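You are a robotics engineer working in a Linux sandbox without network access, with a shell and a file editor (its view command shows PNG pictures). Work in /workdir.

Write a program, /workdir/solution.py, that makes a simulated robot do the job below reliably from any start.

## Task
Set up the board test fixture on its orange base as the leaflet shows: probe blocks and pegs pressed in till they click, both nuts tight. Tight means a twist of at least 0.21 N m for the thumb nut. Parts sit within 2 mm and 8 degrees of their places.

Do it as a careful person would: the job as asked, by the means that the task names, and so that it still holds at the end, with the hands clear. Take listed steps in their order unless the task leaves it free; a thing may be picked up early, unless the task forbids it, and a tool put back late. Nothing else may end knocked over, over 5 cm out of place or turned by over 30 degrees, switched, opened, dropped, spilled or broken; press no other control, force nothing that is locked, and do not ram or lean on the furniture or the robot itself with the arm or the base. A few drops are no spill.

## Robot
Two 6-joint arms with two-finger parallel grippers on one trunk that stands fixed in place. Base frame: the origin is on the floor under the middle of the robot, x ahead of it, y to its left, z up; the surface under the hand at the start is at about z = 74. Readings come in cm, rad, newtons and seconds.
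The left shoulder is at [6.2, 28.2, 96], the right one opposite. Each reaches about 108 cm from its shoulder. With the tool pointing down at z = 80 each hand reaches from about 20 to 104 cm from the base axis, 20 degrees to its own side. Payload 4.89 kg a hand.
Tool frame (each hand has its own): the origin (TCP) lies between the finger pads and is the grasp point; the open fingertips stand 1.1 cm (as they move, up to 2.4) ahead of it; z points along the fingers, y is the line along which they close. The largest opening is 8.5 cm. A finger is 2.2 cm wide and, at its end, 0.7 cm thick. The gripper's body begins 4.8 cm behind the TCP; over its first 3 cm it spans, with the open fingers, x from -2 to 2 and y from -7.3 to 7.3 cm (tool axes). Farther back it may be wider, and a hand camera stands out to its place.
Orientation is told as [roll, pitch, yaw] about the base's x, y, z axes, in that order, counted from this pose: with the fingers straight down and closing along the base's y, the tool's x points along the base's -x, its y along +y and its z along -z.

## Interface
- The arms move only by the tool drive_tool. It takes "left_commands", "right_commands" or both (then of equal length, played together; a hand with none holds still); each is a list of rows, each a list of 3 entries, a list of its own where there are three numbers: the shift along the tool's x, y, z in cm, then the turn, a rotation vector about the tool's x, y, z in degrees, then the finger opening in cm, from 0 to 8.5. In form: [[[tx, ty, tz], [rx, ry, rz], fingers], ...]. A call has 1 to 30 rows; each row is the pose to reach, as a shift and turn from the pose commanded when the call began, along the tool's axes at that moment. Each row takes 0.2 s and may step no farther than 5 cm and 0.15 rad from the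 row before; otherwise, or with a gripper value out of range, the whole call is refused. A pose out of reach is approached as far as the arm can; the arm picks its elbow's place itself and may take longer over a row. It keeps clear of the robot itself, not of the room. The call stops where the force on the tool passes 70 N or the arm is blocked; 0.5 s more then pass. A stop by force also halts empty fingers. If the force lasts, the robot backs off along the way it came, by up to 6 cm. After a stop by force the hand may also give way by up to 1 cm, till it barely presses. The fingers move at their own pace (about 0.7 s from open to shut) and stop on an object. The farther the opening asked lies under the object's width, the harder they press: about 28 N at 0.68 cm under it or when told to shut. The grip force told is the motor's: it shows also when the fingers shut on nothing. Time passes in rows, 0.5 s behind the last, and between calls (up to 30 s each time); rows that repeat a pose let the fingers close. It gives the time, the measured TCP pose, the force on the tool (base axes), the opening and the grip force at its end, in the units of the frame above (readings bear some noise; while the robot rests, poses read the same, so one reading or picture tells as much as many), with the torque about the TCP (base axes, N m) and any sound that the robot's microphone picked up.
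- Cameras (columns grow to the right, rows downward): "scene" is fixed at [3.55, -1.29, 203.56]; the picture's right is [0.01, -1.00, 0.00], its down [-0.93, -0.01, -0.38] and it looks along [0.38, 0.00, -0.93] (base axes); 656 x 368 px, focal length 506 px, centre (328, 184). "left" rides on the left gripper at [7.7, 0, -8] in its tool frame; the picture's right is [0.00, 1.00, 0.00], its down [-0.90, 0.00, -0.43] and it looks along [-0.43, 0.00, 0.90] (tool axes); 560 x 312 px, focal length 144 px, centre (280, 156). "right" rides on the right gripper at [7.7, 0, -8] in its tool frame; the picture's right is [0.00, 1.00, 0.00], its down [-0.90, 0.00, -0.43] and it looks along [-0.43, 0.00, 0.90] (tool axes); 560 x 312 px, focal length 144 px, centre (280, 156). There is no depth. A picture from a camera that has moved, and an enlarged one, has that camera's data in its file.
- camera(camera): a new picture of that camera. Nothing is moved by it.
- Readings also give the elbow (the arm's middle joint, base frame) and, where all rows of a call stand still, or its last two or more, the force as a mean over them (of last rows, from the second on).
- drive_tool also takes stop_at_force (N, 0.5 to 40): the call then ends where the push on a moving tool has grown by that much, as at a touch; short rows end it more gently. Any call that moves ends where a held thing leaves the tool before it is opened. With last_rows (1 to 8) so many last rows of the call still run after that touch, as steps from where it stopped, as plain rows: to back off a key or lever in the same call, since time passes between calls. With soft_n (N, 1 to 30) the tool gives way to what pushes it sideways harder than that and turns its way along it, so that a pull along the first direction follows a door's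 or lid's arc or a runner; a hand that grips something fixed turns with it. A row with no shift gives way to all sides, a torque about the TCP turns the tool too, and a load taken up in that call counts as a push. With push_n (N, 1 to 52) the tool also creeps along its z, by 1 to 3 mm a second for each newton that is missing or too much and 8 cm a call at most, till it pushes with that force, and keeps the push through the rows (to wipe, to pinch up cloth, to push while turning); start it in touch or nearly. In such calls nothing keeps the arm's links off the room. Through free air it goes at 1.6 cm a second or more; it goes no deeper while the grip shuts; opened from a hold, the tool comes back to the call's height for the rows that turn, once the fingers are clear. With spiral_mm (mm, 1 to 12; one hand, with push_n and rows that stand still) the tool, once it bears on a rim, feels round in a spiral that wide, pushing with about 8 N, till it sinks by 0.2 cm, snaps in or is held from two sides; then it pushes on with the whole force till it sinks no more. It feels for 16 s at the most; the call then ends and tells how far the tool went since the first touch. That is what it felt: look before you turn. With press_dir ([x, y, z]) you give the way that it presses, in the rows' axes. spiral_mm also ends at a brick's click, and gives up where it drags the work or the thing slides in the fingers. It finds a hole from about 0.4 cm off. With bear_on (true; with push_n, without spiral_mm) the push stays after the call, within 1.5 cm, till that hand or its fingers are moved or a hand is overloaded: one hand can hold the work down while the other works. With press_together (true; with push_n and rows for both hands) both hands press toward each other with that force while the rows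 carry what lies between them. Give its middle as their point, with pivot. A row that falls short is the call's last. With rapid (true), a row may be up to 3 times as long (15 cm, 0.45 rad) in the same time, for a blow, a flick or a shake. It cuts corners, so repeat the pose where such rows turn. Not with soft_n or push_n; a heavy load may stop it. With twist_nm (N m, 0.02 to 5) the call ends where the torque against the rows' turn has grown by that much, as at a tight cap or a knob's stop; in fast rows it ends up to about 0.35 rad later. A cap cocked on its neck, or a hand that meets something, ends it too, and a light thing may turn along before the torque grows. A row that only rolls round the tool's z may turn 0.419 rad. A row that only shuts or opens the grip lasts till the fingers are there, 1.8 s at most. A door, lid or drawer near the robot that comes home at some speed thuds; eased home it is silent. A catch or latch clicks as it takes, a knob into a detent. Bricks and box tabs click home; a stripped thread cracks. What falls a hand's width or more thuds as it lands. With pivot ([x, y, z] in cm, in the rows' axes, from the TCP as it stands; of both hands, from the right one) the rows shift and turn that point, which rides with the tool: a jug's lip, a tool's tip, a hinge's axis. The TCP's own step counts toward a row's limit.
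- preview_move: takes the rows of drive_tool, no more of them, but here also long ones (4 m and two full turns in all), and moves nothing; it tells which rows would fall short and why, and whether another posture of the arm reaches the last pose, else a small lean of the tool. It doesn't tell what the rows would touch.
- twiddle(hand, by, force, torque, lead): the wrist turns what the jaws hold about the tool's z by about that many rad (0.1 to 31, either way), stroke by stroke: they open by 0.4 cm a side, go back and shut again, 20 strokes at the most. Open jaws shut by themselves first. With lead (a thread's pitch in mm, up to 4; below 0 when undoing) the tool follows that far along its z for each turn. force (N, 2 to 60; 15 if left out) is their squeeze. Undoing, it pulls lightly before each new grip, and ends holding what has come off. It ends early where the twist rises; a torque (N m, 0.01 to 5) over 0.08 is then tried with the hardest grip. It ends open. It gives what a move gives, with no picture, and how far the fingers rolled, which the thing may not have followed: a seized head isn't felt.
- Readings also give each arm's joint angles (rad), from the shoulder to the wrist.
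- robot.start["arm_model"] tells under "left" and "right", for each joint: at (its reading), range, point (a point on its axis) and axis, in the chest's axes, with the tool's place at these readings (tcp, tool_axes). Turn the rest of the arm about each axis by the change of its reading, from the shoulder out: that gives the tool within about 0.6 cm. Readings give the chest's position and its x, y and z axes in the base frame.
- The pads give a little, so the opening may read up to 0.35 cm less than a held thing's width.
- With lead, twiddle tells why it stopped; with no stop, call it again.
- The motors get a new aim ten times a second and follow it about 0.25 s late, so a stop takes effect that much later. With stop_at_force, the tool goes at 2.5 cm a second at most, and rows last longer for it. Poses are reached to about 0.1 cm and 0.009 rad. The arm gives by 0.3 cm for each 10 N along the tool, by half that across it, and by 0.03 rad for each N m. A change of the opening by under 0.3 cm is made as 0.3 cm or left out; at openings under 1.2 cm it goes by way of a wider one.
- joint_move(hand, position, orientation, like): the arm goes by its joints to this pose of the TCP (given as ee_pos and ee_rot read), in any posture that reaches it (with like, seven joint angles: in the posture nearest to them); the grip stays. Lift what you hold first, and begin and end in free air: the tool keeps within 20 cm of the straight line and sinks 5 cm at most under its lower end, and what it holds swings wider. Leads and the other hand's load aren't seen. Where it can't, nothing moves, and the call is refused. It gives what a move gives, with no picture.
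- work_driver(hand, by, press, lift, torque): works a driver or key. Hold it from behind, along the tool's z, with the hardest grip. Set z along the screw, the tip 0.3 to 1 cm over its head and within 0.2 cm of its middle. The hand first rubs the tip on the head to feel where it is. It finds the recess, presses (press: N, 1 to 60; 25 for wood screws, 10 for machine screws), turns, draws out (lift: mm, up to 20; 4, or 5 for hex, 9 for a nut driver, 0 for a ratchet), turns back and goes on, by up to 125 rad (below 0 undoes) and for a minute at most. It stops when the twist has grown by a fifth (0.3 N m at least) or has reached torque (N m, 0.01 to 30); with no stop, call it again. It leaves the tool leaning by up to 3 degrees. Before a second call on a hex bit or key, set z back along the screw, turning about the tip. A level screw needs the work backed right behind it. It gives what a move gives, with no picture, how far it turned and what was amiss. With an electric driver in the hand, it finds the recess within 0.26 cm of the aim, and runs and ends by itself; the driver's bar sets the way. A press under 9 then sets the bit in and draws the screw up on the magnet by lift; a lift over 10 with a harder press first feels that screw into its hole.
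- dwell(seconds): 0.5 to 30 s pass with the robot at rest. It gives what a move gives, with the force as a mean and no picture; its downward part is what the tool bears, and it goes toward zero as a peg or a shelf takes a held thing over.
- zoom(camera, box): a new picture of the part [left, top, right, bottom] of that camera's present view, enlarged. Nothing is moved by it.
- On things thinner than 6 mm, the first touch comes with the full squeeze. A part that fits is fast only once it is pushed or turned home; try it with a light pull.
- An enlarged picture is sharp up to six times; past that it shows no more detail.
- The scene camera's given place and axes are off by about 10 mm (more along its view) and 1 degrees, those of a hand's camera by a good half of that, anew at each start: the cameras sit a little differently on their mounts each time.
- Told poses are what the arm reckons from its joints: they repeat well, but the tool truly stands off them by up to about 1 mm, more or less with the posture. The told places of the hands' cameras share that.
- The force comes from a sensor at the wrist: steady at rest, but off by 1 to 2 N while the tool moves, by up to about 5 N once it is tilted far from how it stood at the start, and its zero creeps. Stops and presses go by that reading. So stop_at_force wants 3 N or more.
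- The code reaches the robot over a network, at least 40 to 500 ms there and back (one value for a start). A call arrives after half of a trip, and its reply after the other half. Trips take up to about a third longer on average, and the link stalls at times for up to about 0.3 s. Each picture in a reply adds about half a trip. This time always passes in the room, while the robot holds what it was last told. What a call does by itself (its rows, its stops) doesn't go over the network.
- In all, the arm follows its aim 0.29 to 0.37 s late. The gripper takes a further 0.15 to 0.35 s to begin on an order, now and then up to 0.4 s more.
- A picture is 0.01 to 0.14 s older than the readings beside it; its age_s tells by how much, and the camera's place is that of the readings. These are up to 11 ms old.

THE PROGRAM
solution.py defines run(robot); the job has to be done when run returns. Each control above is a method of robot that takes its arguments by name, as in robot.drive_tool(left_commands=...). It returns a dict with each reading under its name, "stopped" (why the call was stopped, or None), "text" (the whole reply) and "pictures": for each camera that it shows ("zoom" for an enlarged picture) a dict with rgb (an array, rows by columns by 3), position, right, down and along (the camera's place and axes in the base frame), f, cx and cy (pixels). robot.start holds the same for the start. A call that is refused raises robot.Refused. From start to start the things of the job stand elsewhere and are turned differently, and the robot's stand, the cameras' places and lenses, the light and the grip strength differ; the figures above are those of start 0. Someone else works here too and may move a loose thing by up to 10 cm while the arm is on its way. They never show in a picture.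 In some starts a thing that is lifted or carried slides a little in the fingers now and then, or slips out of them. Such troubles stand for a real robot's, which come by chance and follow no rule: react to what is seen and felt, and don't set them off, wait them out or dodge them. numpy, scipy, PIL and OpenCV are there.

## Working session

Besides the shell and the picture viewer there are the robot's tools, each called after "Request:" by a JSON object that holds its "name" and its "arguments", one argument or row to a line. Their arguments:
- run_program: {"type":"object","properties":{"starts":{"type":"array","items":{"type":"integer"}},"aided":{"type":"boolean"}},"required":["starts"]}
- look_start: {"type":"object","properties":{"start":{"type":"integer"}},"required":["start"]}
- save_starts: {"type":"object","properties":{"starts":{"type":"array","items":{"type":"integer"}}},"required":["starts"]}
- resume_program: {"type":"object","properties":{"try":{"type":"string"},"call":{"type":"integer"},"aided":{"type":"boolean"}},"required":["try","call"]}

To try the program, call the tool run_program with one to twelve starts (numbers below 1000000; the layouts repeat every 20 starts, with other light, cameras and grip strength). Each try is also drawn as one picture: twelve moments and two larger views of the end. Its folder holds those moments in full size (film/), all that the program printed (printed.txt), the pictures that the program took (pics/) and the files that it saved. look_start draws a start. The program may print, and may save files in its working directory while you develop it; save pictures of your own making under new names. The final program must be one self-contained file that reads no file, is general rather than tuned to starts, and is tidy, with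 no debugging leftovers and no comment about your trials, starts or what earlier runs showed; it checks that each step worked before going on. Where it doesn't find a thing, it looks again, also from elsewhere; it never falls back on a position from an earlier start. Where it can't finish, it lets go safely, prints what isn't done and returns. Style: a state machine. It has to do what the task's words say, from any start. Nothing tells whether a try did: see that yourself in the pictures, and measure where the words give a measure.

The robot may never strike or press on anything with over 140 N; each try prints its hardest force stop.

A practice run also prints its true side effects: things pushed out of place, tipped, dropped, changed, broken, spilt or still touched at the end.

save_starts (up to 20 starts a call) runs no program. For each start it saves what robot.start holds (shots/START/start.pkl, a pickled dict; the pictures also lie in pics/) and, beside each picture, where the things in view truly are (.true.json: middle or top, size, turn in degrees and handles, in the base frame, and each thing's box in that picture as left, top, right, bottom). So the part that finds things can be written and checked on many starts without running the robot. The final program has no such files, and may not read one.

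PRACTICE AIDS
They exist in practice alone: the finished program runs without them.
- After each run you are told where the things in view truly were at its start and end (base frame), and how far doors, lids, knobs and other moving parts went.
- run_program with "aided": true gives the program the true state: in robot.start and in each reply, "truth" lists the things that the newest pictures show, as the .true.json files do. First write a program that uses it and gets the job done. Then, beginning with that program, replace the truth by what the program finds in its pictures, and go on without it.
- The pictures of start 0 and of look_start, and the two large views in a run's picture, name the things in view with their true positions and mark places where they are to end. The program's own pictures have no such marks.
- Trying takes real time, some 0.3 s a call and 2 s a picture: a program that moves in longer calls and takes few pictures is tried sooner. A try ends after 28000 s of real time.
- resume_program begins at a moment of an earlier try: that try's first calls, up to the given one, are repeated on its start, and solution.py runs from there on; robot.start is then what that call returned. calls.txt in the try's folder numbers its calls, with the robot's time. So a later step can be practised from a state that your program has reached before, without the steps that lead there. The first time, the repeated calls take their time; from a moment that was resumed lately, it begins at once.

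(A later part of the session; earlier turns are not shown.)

```bash
cd /workdir; ls; wc -l src/*.py; ls hook.py STOP RESUME 2>&1
```

```text
ana.py
build.py
cal004.pkl
crop.py
data
data.py
dbg.py
dev.py
drops.sh
e1.py
e2.py
e70.py
e71.py
e72.py
e73.py
e74.py
e75.py
e76.py
e80.py
e81.py
e82.py
e83.py
e84.py
e85.py
e86.py
e87.py
e88.py
edit.py
explib.py
held.py
hook.py
hook_drop.py
hook_stress.py
hook_until.py
lib.py
lint.py
log.txt
mc.py
mc2.py
mc3.py
mc4.py
mc5.py
meas.py
mont.py
p41.sh
p60.py
p61.py
pics
runs
sh.py
shots
show.py
solution.py
src
src_bak10
src_bak6
src_bak7
src_bak8
src_bak9
start0
story.sh
summ.sh
t1.py
t10.py
t100.py
t101.py
t102.py
t103.py
t104.py
t105.py
t11.py
t12.py
t13.py
t14.py
t15.py
t16.py
t17.py
t18.py
t19.py
t2.py
t20.py
t21.py
t22.py
t23.py
t24.py
t25.py
t26.py
t27.py
t3.py
t30.py
t31.py
t4.py
t40.py
t41.py
t42.py
t43.py
t44.py
t45.py
t46.py
t5.py
t50.py
t51.py
t52.py
t53.py
t54.py
t55.py
t56.py
t57.py
t58.py
t6.py
t60.py
t61.py
t62.py
t63.py
t64.py
t65.py
t66.py
t67.py
t68.py
t69.py
t7.py
t70.py
t71.py
t72.py
t73.py
t74.py
t75.py
t76.py
t77.py
t78.py
t79.py
t8.py
t80.py
t81.py
t82.py
t83.py
t84.py
t85.py
t86.py
t87.py
t88.py
t89.py
t9.py
t90.py
t91.py
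t92.py
t93.py
t94.py
t95.py
t96.py
t97.py
t98.py
t99.py
two.sh
v
x1.py
x10.py
x2.py
x3.py
x4.py
x5.py
x6.py
x7.py
x8.py
x9.py
   186 src/00_head.py
   219 src/10_parts.py
   214 src/20_vision.py
   261 src/30_find.py
   311 src/35_bench.py
   229 src/40_arm.py
   207 src/45_plan.py
   558 src/50_job.py
  2185 total
ls: cannot access 'STOP': No such file or directory
ls: cannot access 'RESUME': No such file or directory
hook.py
```

```bash
cd /workdir; diff -r src_bak10 src | head -500
```

```text
diff -r src_bak10/10_parts.py src/10_parts.py
117c117,118
<     pinches: further grips for tight places when it lies: height, turn from across it, width, depth past its axis.
---
>     pinches: further grips for tight places when it lies: the height, the turn from across it, the width,
>     the depth past its axis, and how far the pads may stand off to either side.
141a143
> SKEWS = (0, -0.25, 0.25)
155c157
<                             pinches=[(0.78, PI / 2, 3.3, 0.5)])
---
>                             pinches=[(0.78, PI / 2, 3.3, 0.5, 0.75)])
160c162,163
<                  pinches=[(1.1, PI / 2, 4.4, 0.5)], perches=[(raised(1.15), [0])])
---
>                  pinches=[(1.1, PI / 2 + skew, 4.4 * math.cos(skew) + 0.4 * abs(skew), 0.45, 0.75) for skew in SKEWS]
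>                  + [(1.2, 0, 1.3, 0.3, 1.65), (-1.3, 0, 0.6, 0.35, 0.0)], perches=[(raised(1.15), [0])])
167c170
<                    pinches=[(-2.6, PI / 2, 5.2, 0.75), (-2.6, 0, 1.8, 0.75)])
---
>                    pinches=[(-2.6, PI / 2, 5.2, 0.75, 0.75), (-2.6, 0, 1.8, 0.45, 2.8)])
179c182
<                 pinches=[(-2.5, PI / 2 + skew, 5.05, 0.42) for skew in (0, -0.25, 0.25)] + [(-3.1, 0, 0.56, 0.35)],
---
>                 pinches=[(-2.5, PI / 2 + skew, 5.05, 0.42, 0.75) for skew in SKEWS] + [(-3.1, 0, 0.56, 0.35, 0.75)],
diff -r src_bak10/35_bench.py src/35_bench.py
96c96
<         self.base, self.fitted, self.loose = base, [], []
---
>         self.base, self.fitted, self.loose, self.earlier = base, [], [], []
139,141c139,142
<         score = math.sqrt(share * edge_match(views, shape, T, solids)) * max(colours)
<         if kind is POST_KIND and tilt_of(T) > rad(35):
<             score *= np.interp(contrast(views, kind, T), (0.1, 0.45), (0.6, 1.2))
---
>         look = max(colours)
>         if kind is POST_KIND and tilt_of(T) > rad(35):  # its flank mirrors all around, so its colour tells less
>             look = math.sqrt(look) * np.interp(contrast(views, kind, T), (0.1, 0.45), (0.6, 1.2))
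>         score = math.sqrt(share * edge_match(views, shape, T, solids)) * look
144,146c145,147
<     def tumbled(self, views, kind, middle, solids):
<         """A thing with about this middle, at the tilt that suits the pictures best."""
<         found = [self.rate(views, kind, pose(middle - R @ kind.shape.middle, R), ANY_WAY, solids)
---
>     def tumbled(self, views, kind, spot, solids):
>         """A thing with its thickest part at about this spot, at the tilt that suits the pictures best."""
>         found = [self.rate(views, kind, pose(spot - R @ kind.shape.solids[0].T[:3, 3], R), ANY_WAY, solids)
170c171
<         """Things of a kind in the tray's sockets and, while too few are sure, on the supports and at odd spots."""
---
>         """Things of a kind in the tray's sockets and, while too few are sure, wherever else they may be."""
179c180,181
<             found += self.weighed(self.strays(views, kind, found))
---
>             found += self.weighed(self.strays(views, kind, found) + [self.rate(views, kind, thing.T, SLID, solids)
>                                                                      for thing in self.earlier if thing.kind is kind])
237c239
<             found.append((self.tumbled(views, kind, thing.middle, solids), ANY_WAY))
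---
>             found.append((self.tumbled(views, kind, thing.solids[0].T[:3, 3], solids), ANY_WAY))
275c277
<         self.loose = []
---
>         self.earlier, self.loose = [thing for thing in self.loose if thing.score > SURE], []
diff -r src_bak10/45_plan.py src/45_plan.py
66,67c66,67
<     for z, across, width, depth in thing.kind.pinches:
<         for roll, shift in itertools.product((0, PI), (0, -0.4, 0.4, -0.75, 0.75)):
---
>     for z, across, width, depth, reach in thing.kind.pinches:
>         for roll, shift in itertools.product((0, PI), np.linspace(-reach, reach, 1 + 2 * round(reach / 0.4))):
166c166,167
<                               + self.strain(arm, grip.tool, 9) + self.strain(arm, hover, 0)
---
>                               + min(self.strain(arm, grip.tool, 9), 3 + self.strain(arm, grip.tool, 3))
>                               + self.strain(arm, hover, 0)
diff -r src_bak10/50_job.py src/50_job.py
34a35,36
> # The room that a grip must have, and whether low clutter is ignored, as a step grows harder.
> DARING = ((ENOUGH, False), (0.05, False), (0.05, True), (-0.15, True))
36,37c38,39
< State = enum.Enum("State", "CALIBRATE SURVEY CHOOSE LOCATE PICK CARRY SEAT TIGHTEN PRESS CHECK RECOVER SET_DOWN "
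<                            "FINISH DONE")
---
> State = enum.Enum("State", "CALIBRATE SURVEY CHOOSE EXAMINE LOCATE PICK CARRY SEAT TIGHTEN PRESS CHECK RECOVER "
>                            "SET_DOWN FINISH DONE")
231c233
<         due = things[0].kind is self.step.kind
---
>         due, failures = things[0].kind is self.step.kind, self.step.failures
234,235c236,237
<         for least_room in (ENOUGH, 0.05, -0.15)[:1 + due + (due and self.step.failures > 0)]:
<             planners = [self.planner(thing, bold=least_room < 0) for thing in things]
---
>         for least_room, bold in DARING[:2 + (failures > 0) + (failures > 1) if due else 1]:
>             planners = [self.planner(thing, bold) for thing in things]
275c277
<         for _, some in itertools.groupby(sorted(things, key=self.rank), self.rank):
---
>         for rank, some in itertools.groupby(sorted(things, key=self.rank), self.rank):
277a280,281
>             if rank == 0 and self.step.failures < 3:
>                 break
279,280c283
<         self.bench.refuted += [(thing.kind, thing.middle) for thing in things if self.step.failures]
<         return self.after_failure(State.SURVEY)
---
>         return self.after_failure(State.EXAMINE if things else State.SURVEY)
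282,285c285,286
<     def locate(self):
<         """Looks at the part from two sides, and ends with the open fingers lined up behind their grip."""
<         thing, views = self.grip.thing, []
<         self.take_arm(self.grip.arm)
---
>     def inspect(self, thing, yaw, views):
>         """Adds views of a part from up to two sides, and tells whether it is there."""
287c288
<             views.append(self.glance(thing.span(1.5), hand_yaw(self.grip.tool), 7, but=thing, unlike=views))
---
>             views.append(self.glance(thing.span(1.5), yaw, 7, but=thing, unlike=views))
290a292,315
>         return there
> 
>     def after_missing(self, thing):
>         self.tell(f"The {thing.kind.name} is not where it was seen; looking again.")
>         self.bench.refuted.append((thing.kind, thing.middle))
>         return self.after_failure(State.SURVEY)
> 
>     def examine(self):
>         """Looks closely at a part that seems to have no grip; a small neighbour that is in the way is moved first."""
>         thing = min(self.bench.all_of(self.step.kind), key=self.rank)
>         self.take_arm(min(self.arms, key=lambda arm: norm(arm.root - thing.middle)))
>         if not self.inspect(thing, 0.0, []):
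>             return self.after_missing(thing)
>         near = [other for other in self.bench.loose if other is not thing and other.kind.is_small
>                 and clearance(thing.balls(), other.solids) < 2.5]
>         if any(self.plan([one], self.arms) for one in [thing] + near):
>             return State.LOCATE
>         return State.SURVEY if thing.score > SURE else self.after_missing(thing)
> 
>     def locate(self):
>         """Looks at the part from close by, and ends with the open fingers lined up behind their grip."""
>         thing, views = self.grip.thing, []
>         self.take_arm(self.grip.arm)
>         there = self.inspect(thing, hand_yaw(self.grip.tool), views)
293,295c318
<                 self.tell(f"The {thing.kind.name} is not where it was seen; looking again.")
<                 self.bench.refuted.append((thing.kind, thing.middle))
<                 return self.after_failure(State.SURVEY)
---
>                 return self.after_missing(thing)
```

```bash
cd /workdir; cat src/50_job.py
```

```text
# ---------------------------------------------------------------- the job

class Step:
    """One part to fit: its place on the base, the level that the fingers must stay over, and how it goes in."""

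    def __init__(self, kind, place, floor, entry, push, slack=0.0):
        self.kind, self.place, self.floor = kind, pose(place), floor
        self.entry, self.push, self.slack = entry, push, slack
        self.clicks = kind is PEG_KIND or kind.shape is BLOCK
        self.placed = False  # whether a part may already be in the place
        self.clicked, self.tight, self.failures, self.relays, self.presses = False, False, 0, 0, 0


def leaflet_steps():
    bridge_top = SLEEVE_LENGTH + BRIDGE_THICK
    return ([Step(BLOCK_KINDS[colour], (x, y, 0), 0, 0.9, 18) for colour, (x, y) in SLOTS.items()]
            + [Step(POST_KIND, (x, y, 0), 0, 1.15, 8, 0.4) for x, y in POST_HOLES]
            + [Step(BOARD_KIND, (0, 0, POST_HEIGHT + BOARD_THICK), 0, 0.9, 5)]
            + [Step(SLEEVE_KIND, (x, y, SLEEVE_LENGTH), 0, STUD_TOP, 6) for x, y in STUDS]
            + [Step(BRIDGE_KIND, (0, 0, bridge_top), 0, STUD_TOP - SLEEVE_LENGTH, 8)]
            + [Step(NUT_KIND, (x, y, bridge_top + NUT_THICK + THREAD), bridge_top, 1.2, 5, 0.3) for x, y in STUDS]
            + [Step(PEG_KIND, (x, y, bridge_top + 1.4), bridge_top, 3.6, 5, 2.0) for x, y in PEG_HOLES])


THREAD = 0.6  # how far a nut runs down its thread
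RUN_DOWN = [(12.0, 0.24)] * 4 + [(5.0, 0.24)] + [(3.0, 0.215)] * 2  # turns, each with the twist (N m) that ends it
FIRM_TWIST = 0.3
STUCK = 9.0  # a pull (N) that is more than any part weighs
# The hand's yaw, roll and pitch for each view of the base that calibrates its camera.
CIRCLE = ((0, 0, 0.3), (1.3, 0.2, 0), (0.6, 0, -0.25), (-0.6, 0.3, 0), (-1.3, -0.25, 0), (0, 0, 0))
# The cameras' places from the base, and the hands' height, for one survey after another.
GRIDS = (((-23, -10, 4), (31, 11, -11, -31), 99), ((-26, -15, -4, 7), (24, 2, -18, -38), 98),
         ((-29, -19, -8, 2), (36, 16, -5, -25), 98))
# The room that a grip must have, and whether low clutter is ignored, as a step grows harder.
DARING = ((ENOUGH, False), (0.05, False), (0.05, True), (-0.15, True))
MOST_FAILURES, MOST_MISHAPS, MOST_STATES = 7, 25, 400
State = enum.Enum("State", "CALIBRATE SURVEY CHOOSE EXAMINE LOCATE PICK CARRY SEAT TIGHTEN PRESS CHECK RECOVER "
                           "SET_DOWN FINISH DONE")


class Job:
    """The state machine. Each state is the method of its name and gives the next state."""

    def __init__(self, robot):
        self.robot, self.arms = robot, [Arm(robot, "left"), Arm(robot, "right")]
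        self.arm, self.bench, self.steps = self.arms[0], None, leaflet_steps()
        self.grip, self.seat_aim, self.placing, self.left_at = None, None, None, None
        self.surveys, self.mishaps, self.bad_grips = 0, 0, []

    def run(self, state=State.CALIBRATE):
        for count in range(MOST_STATES + 4):
            failed = state is not State.RECOVER and any(step.failures > MOST_FAILURES for step in self.steps)
            if (failed or self.mishaps > MOST_MISHAPS or count >= MOST_STATES) and state is not State.SET_DOWN:
                state = State.FINISH
            try:
                state = getattr(self, state.name.lower())()
            except Exception as trouble:  # whatever it is, the robot has to back off and let go safely
                self.tell(f"{state.name.lower()}: {trouble}")
                state = self.after_trouble(state)
            if state is State.DONE:
                break
        for step in self.steps:
            print(f"Not done: the {step.kind.name} at {step.place[:2, 3].round(1)} on the base.")

    def after_trouble(self, state):
        self.mishaps += 1
        if state in (State.LOCATE, State.PICK):
            self.bad_grips.append(self.grip.tool)
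        return State.DONE if state is State.FINISH else State.RECOVER

    def after_failure(self, state):
        self.step.failures += 1
        return state

    def tell(self, text):
        print(text)

    @property
    def step(self):
        return self.steps[0]

    # moving about

    def planner(self, but=None, bold=False, finished=False):
        """A planner for the bench as it is, or with the fixture finished; a bold one doesn't mind low clutter."""
        obstacles = self.bench.obstacles(but, bold) + [SUPERSTRUCTURE.moved(self.bench.base)] * finished
        return Planner(obstacles, -0.15 if bold else 0.05)

    def hand_and_load(self, opening=None):
        arm = self.arm
        balls = [hand_balls(round(arm.width, 1)), hand_balls(round(arm.width if opening is None else opening, 1))]
        return np.vstack(balls + ([arm.load.balls()] if arm.load else []))

    def travel(self, goal, opening=None, beside=()):
        """Takes the working hand up, across and down to a pose; beside are further things in the way."""
        planner = self.planner()
        planner.obstacles += [solid for thing in beside for solid in thing.solids]
        way = planner.route(self.arm, self.arm.aim, goal, self.hand_and_load(opening))
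        if way is None:
            raise Trouble("there is no clear way")
        self.arm.go(*way, opening=opening)

    def rise(self, arm, z):
        goal = shifted(arm.aim, max(0.0, z - arm.aim[2, 3]) * UP)
        while goal[2, 3] > arm.aim[2, 3] + 0.5 and arm.posture(goal) is None:
            goal = shifted(goal, -UP)
        if goal[2, 3] > arm.aim[2, 3] + 0.5:
            arm.go(goal)

    def take_arm(self, arm):
        """Makes an arm the working one, with the other out of the way."""
        for other in self.arms:
            if other is not arm and gap(other.T, other.parking) > 2:
                self.arm = other
                self.travel(other.parking)
        self.arm = arm

    def glance(self, span, yaw, aside, distance=21.0, but=None, unlike=()):
        """A picture of some points from above and a little to one side, from elsewhere than the unlike views."""
        arm, middle = self.arm, span.mean(0)
        planner, balls = self.planner(), self.hand_and_load()
        screens = [solid for solid in self.bench.solids(but) if but is not None and solid.reach > 3]
        for leans in ([(0, 0)], [(0.4, 0), (-0.4, 0), (0, 0.4), (0, -0.4)]):
            options = []
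            for lean, turned, side, further in itertools.product(leans, (0, 0.8, -0.8, 1.6, -1.6), (aside, -aside, 0),
                                                                 (0, 4, 9)):
                R = hand_turn(yaw + turned, lean)
                T = shifted(arm.viewpoint(middle, R, distance + further), side * R[:, 1])
                if planner.ease(arm, T) > 0 and clearance(carry_balls(T, balls), planner.obstacles + [TABLE]) > 1.5:
                    eye = arm.camera_at(T)[:3, 3]
                    hidden = np.any([solid.hides(span, eye) for solid in screens], 0).mean()
                    cost = abs(turned) + 0.7 * (side == 0) + 0.1 * further + 3 * hidden + 0.01 * gap(T, arm.T)
                    options.append((cost + 3 * sum(norm((eye - view.eye)[:2]) < 6 for view in unlike), T))
            for _, T in sorted(options, key=lambda one: one[0])[:6]:
                way = planner.route(arm, arm.aim, T, balls)
                if way:
                    arm.go(*way)
                    return arm.look(span)
        raise Trouble("there is no place to look from")

    # finding the fixture and the parts

    def calibrate(self):
        """Finds the base, and learns from it how each hand's camera sits."""
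        base = None
        for x, y in ((54, 22), (44, 30), (62, 16), (54, 22)):
            go_together({arm: pose((x, -y * arm.inward, 103), hand_turn(0)) for arm in self.arms})
            for arm in self.arms:
                for spot in colour_spots(arm.look(), "orange", TABLE_Z + BASE_HEIGHT, 90, 450):
                    base = base if base is not None else find_base(arm.look(around(spot, 11)), TABLE_Z)
            for arm, other in (self.arms, self.arms[::-1]):
                if base is not None and not arm.lens.base_views:
                    base = self.circle_base(arm, other, base)
            if base is not None:
                self.bench = Bench(base)
                return State.SURVEY
        self.tell("The fixture's base was not found.")
        return State.FINISH

    def circle_base(self, arm, other, base):
        """Calibrates one arm's camera by views from all round the base; gives the base's pose, or None."""
        views, arm.lens.offset = [], np.eye(4)
        for yaw, roll, pitch in CIRCLE:
            R = hand_turn(yaw * arm.inward, (roll * arm.inward, pitch))
            go_together({arm: arm.within_reach(arm.viewpoint(base[:3, 3], R, 25)), other: other.parking})
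            views.append(arm.look(Thing(BASE_KIND, base).top(0.5)))
        base = calibrate(views, base)
        arm.lens.base_views = views if base is not None else []
        return base

    def survey(self):
        """Looks over the bench with both cameras, from other places each time, and takes stock."""
        xs, ys, z = GRIDS[self.surveys % len(GRIDS)]
        x0, y0 = self.bench.base[:2, 3]
        if self.surveys:
            self.travel(self.arm.parking)
        for arm in self.arms:
            self.rise(arm, z)
        views = []
        for k, x in [(1, x) for x in xs] + [(0, x) for x in xs[::-1]]:
            go_together({arm: arm.within_reach(pose((x0 + x + 7.7, y0 + y, z), hand_turn(0)))
                         for arm, y in zip(self.arms, ys[k::2])})
            views += [arm.look(carry(arm.camera_at(arm.T), [(-0.95, -0.8, 1), (0.95, 0.25, 1)])) for arm in self.arms]
        if not self.surveys:
            for lens in (arm.lens for arm in self.arms):
                own = [view for view in views if view.lens is lens]
                calibrate(lens.base_views + own, self.bench.base)
                balance(own, self.bench.base)
        self.surveys += 1
        held, counts = self.arm.load, collections.Counter(step.kind for step in self.steps)
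        self.bench.take_stock(views, counts - collections.Counter([held.kind] if held else []))
        return State.CARRY if held else State.CHOOSE

    # choosing a part and a grip

    def final_seat(self):
        step, bench = self.step, self.bench
        T = bench.base @ step.place
        if step.kind is PEG_KIND:
            bridge = next(part for part in bench.fitted if part.kind is BRIDGE_KIND)
            T = bench.base @ bridge.T @ shifted(step.place, -bridge.T[2, 3] * UP)
        return Seat(T, bench.base[2, 3] + step.floor, step.entry, step.slack, True)

    def tray_seats(self, thing):
        """The tray's empty places in which a part that lies can be stood up."""
        others = [other.middle for other in self.bench.loose if other.kind is not TRAY_KIND]
        return [Seat(T, T[2, 3], self.step.entry, 0.6) for T in self.bench.sockets(thing.kind)
                if lies(thing.kind, thing.T) and all(norm((other - T[:3, 3])[:2]) > 2 for other in others)]

    def open_seats(self, thing):
        """Places on the bare bench where a part can be laid so that it is well gripped and fitted next."""
        kind, now, later = thing.kind, self.planner(thing), self.planner(thing, finished=True)

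        def handy(goal):
            laid = Thing(kind, goal)
            picks = [grip for grip in later.picks(laid, self.arms, angles(50, 15))
                     if grip.room > 0.4 and grip.cost < 1.8]
            return picks and (kind is not self.step.kind
                              or now.transfers(picks[:4], [self.final_seat()] + self.tray_seats(laid)))

        spots = [np.r_[spot, TABLE_Z] for spot in self.bench.free_spots]
        spots = [spot for spot in spots if clearance(np.r_[spot, 4.0][None], later.obstacles) > 0]
        spots.sort(key=lambda spot: norm(spot - thing.middle) + norm(spot - self.bench.base[:3, 3]))
        seats = []
        for rest in [rest @ twin for rest, _ in kind.rests for twin in kind.twins if (rest @ twin)[2, 2] > -0.5]:
            goals = (flat(*spot, yaw) @ centred(kind, rest) for spot in spots[:90:5] for yaw in angles(360, 45))
            seats += [Seat(goal, TABLE_Z, 0.0, 0.3) for goal in itertools.islice(filter(handy, goals), 10)]
        return seats

    def plan(self, things, arms):
        """The best grip on one of the things, with its seat: the final one if it can be, else one on the way."""
        due, failures = things[0].kind is self.step.kind, self.step.failures
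        sorts = [functools.cache(seats)
                 for seats in (lambda _: [self.final_seat()] * due, self.tray_seats, self.open_seats)]
        for least_room, bold in DARING[:2 + (failures > 0) + (failures > 1) if due else 1]:
            planners = [self.planner(thing, bold) for thing in things]
            picks = [[grip for grip in planner.picks(thing, arms)
                      if grip.room >= least_room and (least_room < 0 or self.times_failed(grip) < 2)]
                     for planner, thing in zip(planners, things)]
            for grip in itertools.chain(*picks):
                grip.cost += 4 * max(0.0, SURE - grip.thing.score) + 2 * self.times_failed(grip)
            for seats in sorts:
                plans = [planner.first_with_route(planner.transfers(some, seats(some[0].thing)))
                         for planner, some in zip(planners, picks) if some]
                if any(plans):
                    _, self.grip, self.seat_aim = min(filter(None, plans), key=lambda one: one[0])
                    return True
        return False

    def times_failed(self, grip):
        return sum(gap(tool, grip.tool) < 1.5 and norm((tool - grip.tool)[:3, :3]) < 0.6 for tool in self.bad_grips)

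    def hemmed_in(self, thing):
        """Whether the finished fixture would leave too little room to take a part where it lies."""
        bench = self.bench
        staying = [solid for other in bench.loose if other.kind in (TRAY_KIND, PLATE_KIND) for solid in other.solids]
        staying += moved(BASE.solids + [SUPERSTRUCTURE], bench.base) + bench.tall + bench.low
        return not Planner(staying, ENOUGH + 0.1).picks(thing, self.arms)

    def rank(self, thing):
        """Parts that lie on the fixture are taken first, and doubtful ones last."""
        on_base = (np.abs(carry(inverse(self.bench.base), thing.middle)[:2]) < BASE.solids[0].half[:2]).all()
        return 2 if thing.score < SURE else 0 if on_base else 1

    def choose(self):
        """Chooses the part to move next. A peg that the fixture would hem in is moved out of the way in time."""
        if not self.steps:
            return State.FINISH
        if self.step.placed:
            return State.CHECK
        things = self.bench.all_of(self.step.kind)
        if self.step.kind in (SLEEVE_KIND, BRIDGE_KIND) and self.step.failures < 3:
            for thing in self.bench.all_of(PEG_KIND):
                if self.hemmed_in(thing) and self.plan([thing], self.arms):
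                    return State.LOCATE
        for rank, some in itertools.groupby(sorted(things, key=self.rank), self.rank):
            if self.plan(list(some), self.arms):
                return State.LOCATE
            if rank == 0 and self.step.failures < 3:
                break
        self.tell(f"No {self.step.kind.name} is {'within reach' if things else 'in sight'}; looking again.")
        return self.after_failure(State.EXAMINE if things else State.SURVEY)

    def inspect(self, thing, yaw, views):
        """Adds views of a part from up to two sides, and tells whether it is there."""
        for _ in range(2):
            views.append(self.glance(thing.span(1.5), yaw, 7, but=thing, unlike=views))
            there = self.bench.refit(thing, views)
            if there and thing.score > SURE:
                break
        return there

    def after_missing(self, thing):
        self.tell(f"The {thing.kind.name} is not where it was seen; looking again.")
        self.bench.refuted.append((thing.kind, thing.middle))
        return self.after_failure(State.SURVEY)

    def examine(self):
        """Looks closely at a part that seems to have no grip; a small neighbour that is in the way is moved first."""
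        thing = min(self.bench.all_of(self.step.kind), key=self.rank)
        self.take_arm(min(self.arms, key=lambda arm: norm(arm.root - thing.middle)))
        if not self.inspect(thing, 0.0, []):
            return self.after_missing(thing)
        near = [other for other in self.bench.loose if other is not thing and other.kind.is_small
                and clearance(thing.balls(), other.solids) < 2.5]
        if any(self.plan([one], self.arms) for one in [thing] + near):
            return State.LOCATE
        return State.SURVEY if thing.score > SURE else self.after_missing(thing)

    def locate(self):
        """Looks at the part from close by, and ends with the open fingers lined up behind their grip."""
        thing, views = self.grip.thing, []
        self.take_arm(self.grip.arm)
        there = self.inspect(thing, hand_yaw(self.grip.tool), views)
        for _ in range(3):
            if not there:
                return self.after_missing(thing)
            if not self.plan([thing], [self.arm]):
                break
            self.travel(self.grip.tool @ raised(-HOVER), self.grip.opening)
            views.append(self.arm.look(thing.span(0.7)))
            before, planned = thing.T, self.grip.tool
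            there = self.bench.refit(thing, views)
            self.grip.follow(thing.T @ inverse(before))
            if there and gap(planned, self.grip.tool) < 0.6 and norm((planned - self.grip.tool)[:3, :3]) < 0.2:
                return State.PICK
        return self.after_failure(State.CHOOSE)

    # moving a part

    def pick(self):
        """Shuts the fingers on the part, feels that they have it, and lifts it."""
        arm, grip, name = self.arm, self.grip, self.grip.thing.kind.name
        arm.settle(grip.tool @ raised(-HOVER + 0.5))
        if arm.drive(arm.path([grip.tool], 0.1), stop_at_force=8):
            raise Trouble(f"the fingers met something on their way to the {name}")
        arm.settle(grip.tool)
        arm.grip(0)
        if abs(arm.width - grip.width) > 0.4:
            raise Trouble(f"the fingers missed the {name}")
        arm.load = grip.load()
        arm.load.T[[0, 2], 3] += (inverse(arm.T) @ grip.tool)[[0, 2], 3]
        self.draw_up()
        self.bench.lift(grip.thing)
        return State.CARRY

    def draw_up(self):
        """Lifts the held part slowly. Out of its place it is levelled on the way, and let go again if it is stuck."""
        arm, start, goals = self.arm, self.arm.aim, []
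        part = start @ arm.load.T
        if self.step.placed and tilt_of(part) < rad(15):
            seat = self.final_seat()
            z = max(part[2, 3], seat.T[2, 3] + seat.entry)
            level = pose((*part[:2, 3], z), turn_onto(part[:3, 2], UP) @ part[:3, :3])
            goals = arm.between(start, level @ inverse(arm.load.T), 0.2)
        for goal in goals + [shifted(([start] + goals)[-1], LIFT * UP)]:
            arm.go(goal, speed=0.08)
            if arm.force[2] < -STUCK:
                arm.drive(arm.path([start], 0.08), stop_at_force=30)
                self.let_go()
                raise Trouble(f"the {self.grip.thing.kind.name} is stuck")
        self.step.placed = False

    def carry(self):
        """Looks at the seat with the part in hand, and lines the part up over it."""
        arm, bench, seat = self.arm, self.bench, self.seat_aim
        self.take_arm(arm)
        if seat.final:
            yaw = hand_yaw(self.best_placing(seat)[2])
            large = arm.load.kind in (BOARD_KIND, BRIDGE_KIND)
            view = self.glance(Thing(BASE_KIND, bench.base).top(0.8), yaw, 11 if large else 5, 24)
            if not bench.follow_fixture([view], 1.0):
                self.tell("The fixture is not where it was seen; looking again.")
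                return self.after_failure(State.SURVEY)
            seat = self.final_seat()
        self.placing = self.best_placing(seat)
        _, seat, tool, short = self.placing
        self.step.placed = seat.final
        self.travel(shifted(tool, (max(seat.entry, short) + ABOVE) * UP))
        self.feel_load()
        return State.SEAT

    def best_placing(self, seat):
        arm = self.arm
        for bold in (False, True):
            for placing in self.planner(bold=bold).placings(arm, arm.aim, arm.load, self.grip.width, [seat]):
                return placing
        raise Trouble(f"the {arm.load.kind.name} can't be brought to its place")

    def feel_load(self):
        if self.arm.width < self.grip.width - 0.4:
            raise Trouble(f"the {self.arm.load.kind.name} is no longer in the fingers")

    def seat(self):
        """Lowers the part into its seat, feeling round for it where it bears on the rim."""
        arm, step = self.arm, self.step
        _, seat, tool, short = self.placing
        home, rim = tool[2, 3] + short, tool[2, 3] + max(seat.entry, short)
        to_click, clicks = seat.final and step.clicks and not short, arm.clicks
        arm.settle(shifted(tool, (rim + 0.6 - tool[2, 3]) * UP))
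        for _ in range(4):
            arm.lower(home - 0.1, (rim, home), 7)
            self.feel_load()
            before = arm.T[2, 3]
            if not seat.entry or (before < home + 0.25 and not to_click) or arm.clicks > clicks:
                break
            if short and before < rim - 0.5:
                arm.lower(home, (rim, home), 12)
                break
            arm.feel_round(step.push if seat.final else 8)
            self.feel_load()
            if arm.clicks > clicks or (before - arm.T[2, 3] < 0.1 and before < rim - 0.3):
                break
            if angle_between(arm.T[:3, 2], tool[:3, 2]) > 0.025:
                square = pose(carry(arm.T, arm.load.middle) - tool[:3, :3] @ arm.load.middle, tool[:3, :3])
                arm.drive(arm.path([square], 0.2), stop_at_force=7)
        else:
            raise Trouble(f"the {step.kind.name} doesn't go into its place")
        step.clicked, self.left_at = arm.clicks > clicks, arm.T @ arm.load.T
        if step.kind is NUT_KIND and seat.final:
            if self.grip.tilt:
                self.let_go()
            return State.TIGHTEN
        self.let_go()
        if not seat.final:
            self.bench.loose.append(Thing(self.grip.thing.kind, seat.T))
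            step.relays += 1
            return State.CHOOSE if step.relays < 4 else self.after_failure(State.CHOOSE)
        return State.PRESS if step.clicks and not step.clicked else State.CHECK

    def let_go(self):
        arm = self.arm
        arm.drive([arm.T])
        arm.grip(self.grip.width + 0.9)
        arm.load = None
        arm.go(arm.aim @ raised(-HOVER), speed=0.3)

    def tighten(self):
        """Runs the nut down its thread till the wrist feels it grow tight, and then tries for a firmer twist."""
        arm, step, square = self.arm, self.step, self.arm.T
        if arm.load is None:
            square = self.tool_over(self.left_at[:3, 3] + NUT_KIND.grip_z * UP, angles(360, 15), 4.0)
            self.travel(square @ raised(-HOVER), 4.0)
            arm.settle(square, 0.2)
        arm.load = None
        step.tight = any(self.turn_nut(square, by, twist, 15)
                         and (self.turn_nut(square, 1.5, FIRM_TWIST, 60) or self.turn_nut(square, 1.5, twist, 60))
                         for by, twist in RUN_DOWN)
        arm.go(shifted(arm.aim, HOVER * UP), speed=0.3)
        return State.CHECK

    def turn_nut(self, square, by, twist, squeeze):
        """Turns the nut on and sets the hand square over it again; tells whether the twist was reached."""
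        arm, deepest = self.arm, self.final_seat().T[2, 3] - THREAD + NUT_KIND.grip_z
        arm.twiddle(by=by, lead=1.0, torque=twist, force=squeeze)
        reached = "twist" in (arm.reply["stopped"] or "")
        arm.settle(pose((*square[:2, 3], max(deepest, arm.T[2, 3])), square[:3, :3]))
        return reached

    def tool_over(self, point, yaws, opening):
        """The best of the poses at a point with the fingers down."""
        arm, planner = self.arm, self.planner()
        return min((pose(point, hand_turn(yaw)) for yaw in yaws),
                   key=lambda T: planner.strain(arm, T, 5) - 4 * planner.room(T, opening)
                   + 0.1 * abs(arm.unwound(T)[0] - arm.unwound(arm.T)[0]))

    def press(self):
        """Presses the part home with the fingertips."""
        arm, step, seat = self.arm, self.step, self.final_seat()
        opening, top = (0.0, 0.0) if step.kind is PEG_KIND else (0.55, 1.8)
        yaws = yaw_of(seat.T) + (angles(360, 15) if step.kind is PEG_KIND else np.array([PI / 2, -PI / 2]))
        tool = self.tool_over(seat.T[:3, 3] + (top + fingertip(opening)) * UP, yaws, opening)
        proud = max(0.0, (self.left_at - seat.T)[2, 3])
        self.travel(shifted(tool, (proud + 1.8) * UP), opening, [Thing(step.kind, shifted(seat.T, proud * UP))])
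        arm.settle(shifted(tool, (proud + 0.7) * UP))
        clicks = arm.clicks
        arm.lower(tool[2, 3] - 0.75, (tool[2, 3],), 24)
        step.presses += 1
        step.clicked = arm.clicks > clicks or (step.presses > 1 and arm.T[2, 3] < tool[2, 3] + 0.1)
        arm.go(shifted(tool, HOVER * UP), speed=0.5)
        return State.CHECK

    def check(self):
        """Sees whether the part sits in its place, and what is to be done if it doesn't."""
        arm, step, bench = self.arm, self.step, self.bench
        place = shifted(self.final_seat().T, -THREAD * UP * (step.kind is NUT_KIND))
        thing, views, off = Thing(step.kind, place), [], None
        self.take_arm(arm)
        if arm.opening < 1.0:
            arm.grip(3.0)
        if gap(arm.T, place) < 9:
            views.append(arm.look(thing.span(1.0)))
            off = bench.misfit(thing, views)
        if off is None or off > 0.2:
            thing = Thing(step.kind, place)
            views.append(self.glance(thing.span(1.5), hand_yaw(arm.T), 7, but=thing, unlike=views))
            off = bench.misfit(thing, views)
        if off is None:
            self.tell(f"The {step.kind.name} isn't in its place; looking for it.")
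            step.placed = False
            return self.after_failure(State.SURVEY)
        if off < 0.3 and step.clicked == step.clicks and step.tight == (step.kind is NUT_KIND):
            bench.fitted.append(Thing(step.kind, inverse(bench.base) @ place))
            self.steps.pop(0)
            return State.CHOOSE
        self.tell(f"The {step.kind.name} isn't home yet.")
        self.left_at = thing.T
        if norm((thing.T - place)[:2, 3]) < 0.3 and (step.kind is NUT_KIND or step.clicks and step.presses < 3):
            return self.after_failure(State.PRESS if step.clicks else State.TIGHTEN)
        step.presses = 0
        bench.loose.append(thing)
        return self.after_failure(State.LOCATE if self.plan([thing], self.arms) else State.SURVEY)

    # when a step fails, and at the end

    def recover(self):
        """Backs off; a part still in the fingers is tried again or laid down, and a lost one is looked for."""
        arm = self.arm
        if self.bench is None:
            return State.CALIBRATE if self.mishaps < 3 else State.FINISH
        arm.note(self.robot.dwell(seconds=1.0))
        arm.aim = arm.T
        if arm.load and arm.width > self.grip.width - 0.4:
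            self.draw_up()
            self.rise(arm, self.bench.base[2, 3] + STUD_TOP + 8)
            return self.after_failure(State.SET_DOWN if self.step.failures % 2 else State.CARRY)
        arm.load = None
        arm.grip(max(arm.width, self.grip.opening if self.grip else 3.0))
        arm.drive(arm.path([arm.aim @ raised(-HOVER)], 0.3))
        arm.aim = arm.T
        return self.after_failure(State.CHECK if self.step.placed else State.SURVEY)

    def set_down(self):
        """Lays a part that can't be fitted as it is held on a bare spot of the bench."""
        arm, planner, balls = self.arm, self.planner(finished=True), self.hand_and_load()
        low = TABLE_Z + arm.aim[2, 3] - lowest(arm.aim, balls)
        goals = [pose((*spot, low + 1.5), arm.aim[:3, :3]) for spot in self.bench.free_spots]
        goals.sort(key=lambda T: gap(T, arm.T))
        routes = (planner.route(arm, arm.aim, T, balls) for T in goals
                  if planner.ease(arm, T) > 0.2 and clearance(carry_balls(T, balls), planner.obstacles) > 3)
        if not arm.drive(arm.path(next(filter(None, routes), [arm.aim]))):
            arm.lower(low - 0.1, (low,), 5)
        self.let_go()
        return State.SURVEY

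    def finish(self):
        """Takes both hands, empty, clear of the bench."""
        if self.arm.load:
            return State.SET_DOWN
        for arm in self.arms:
            self.rise(arm, 100)
        go_together({arm: arm.parking for arm in self.arms})
        return State.DONE


def run(robot):
    Job(robot).run()
```

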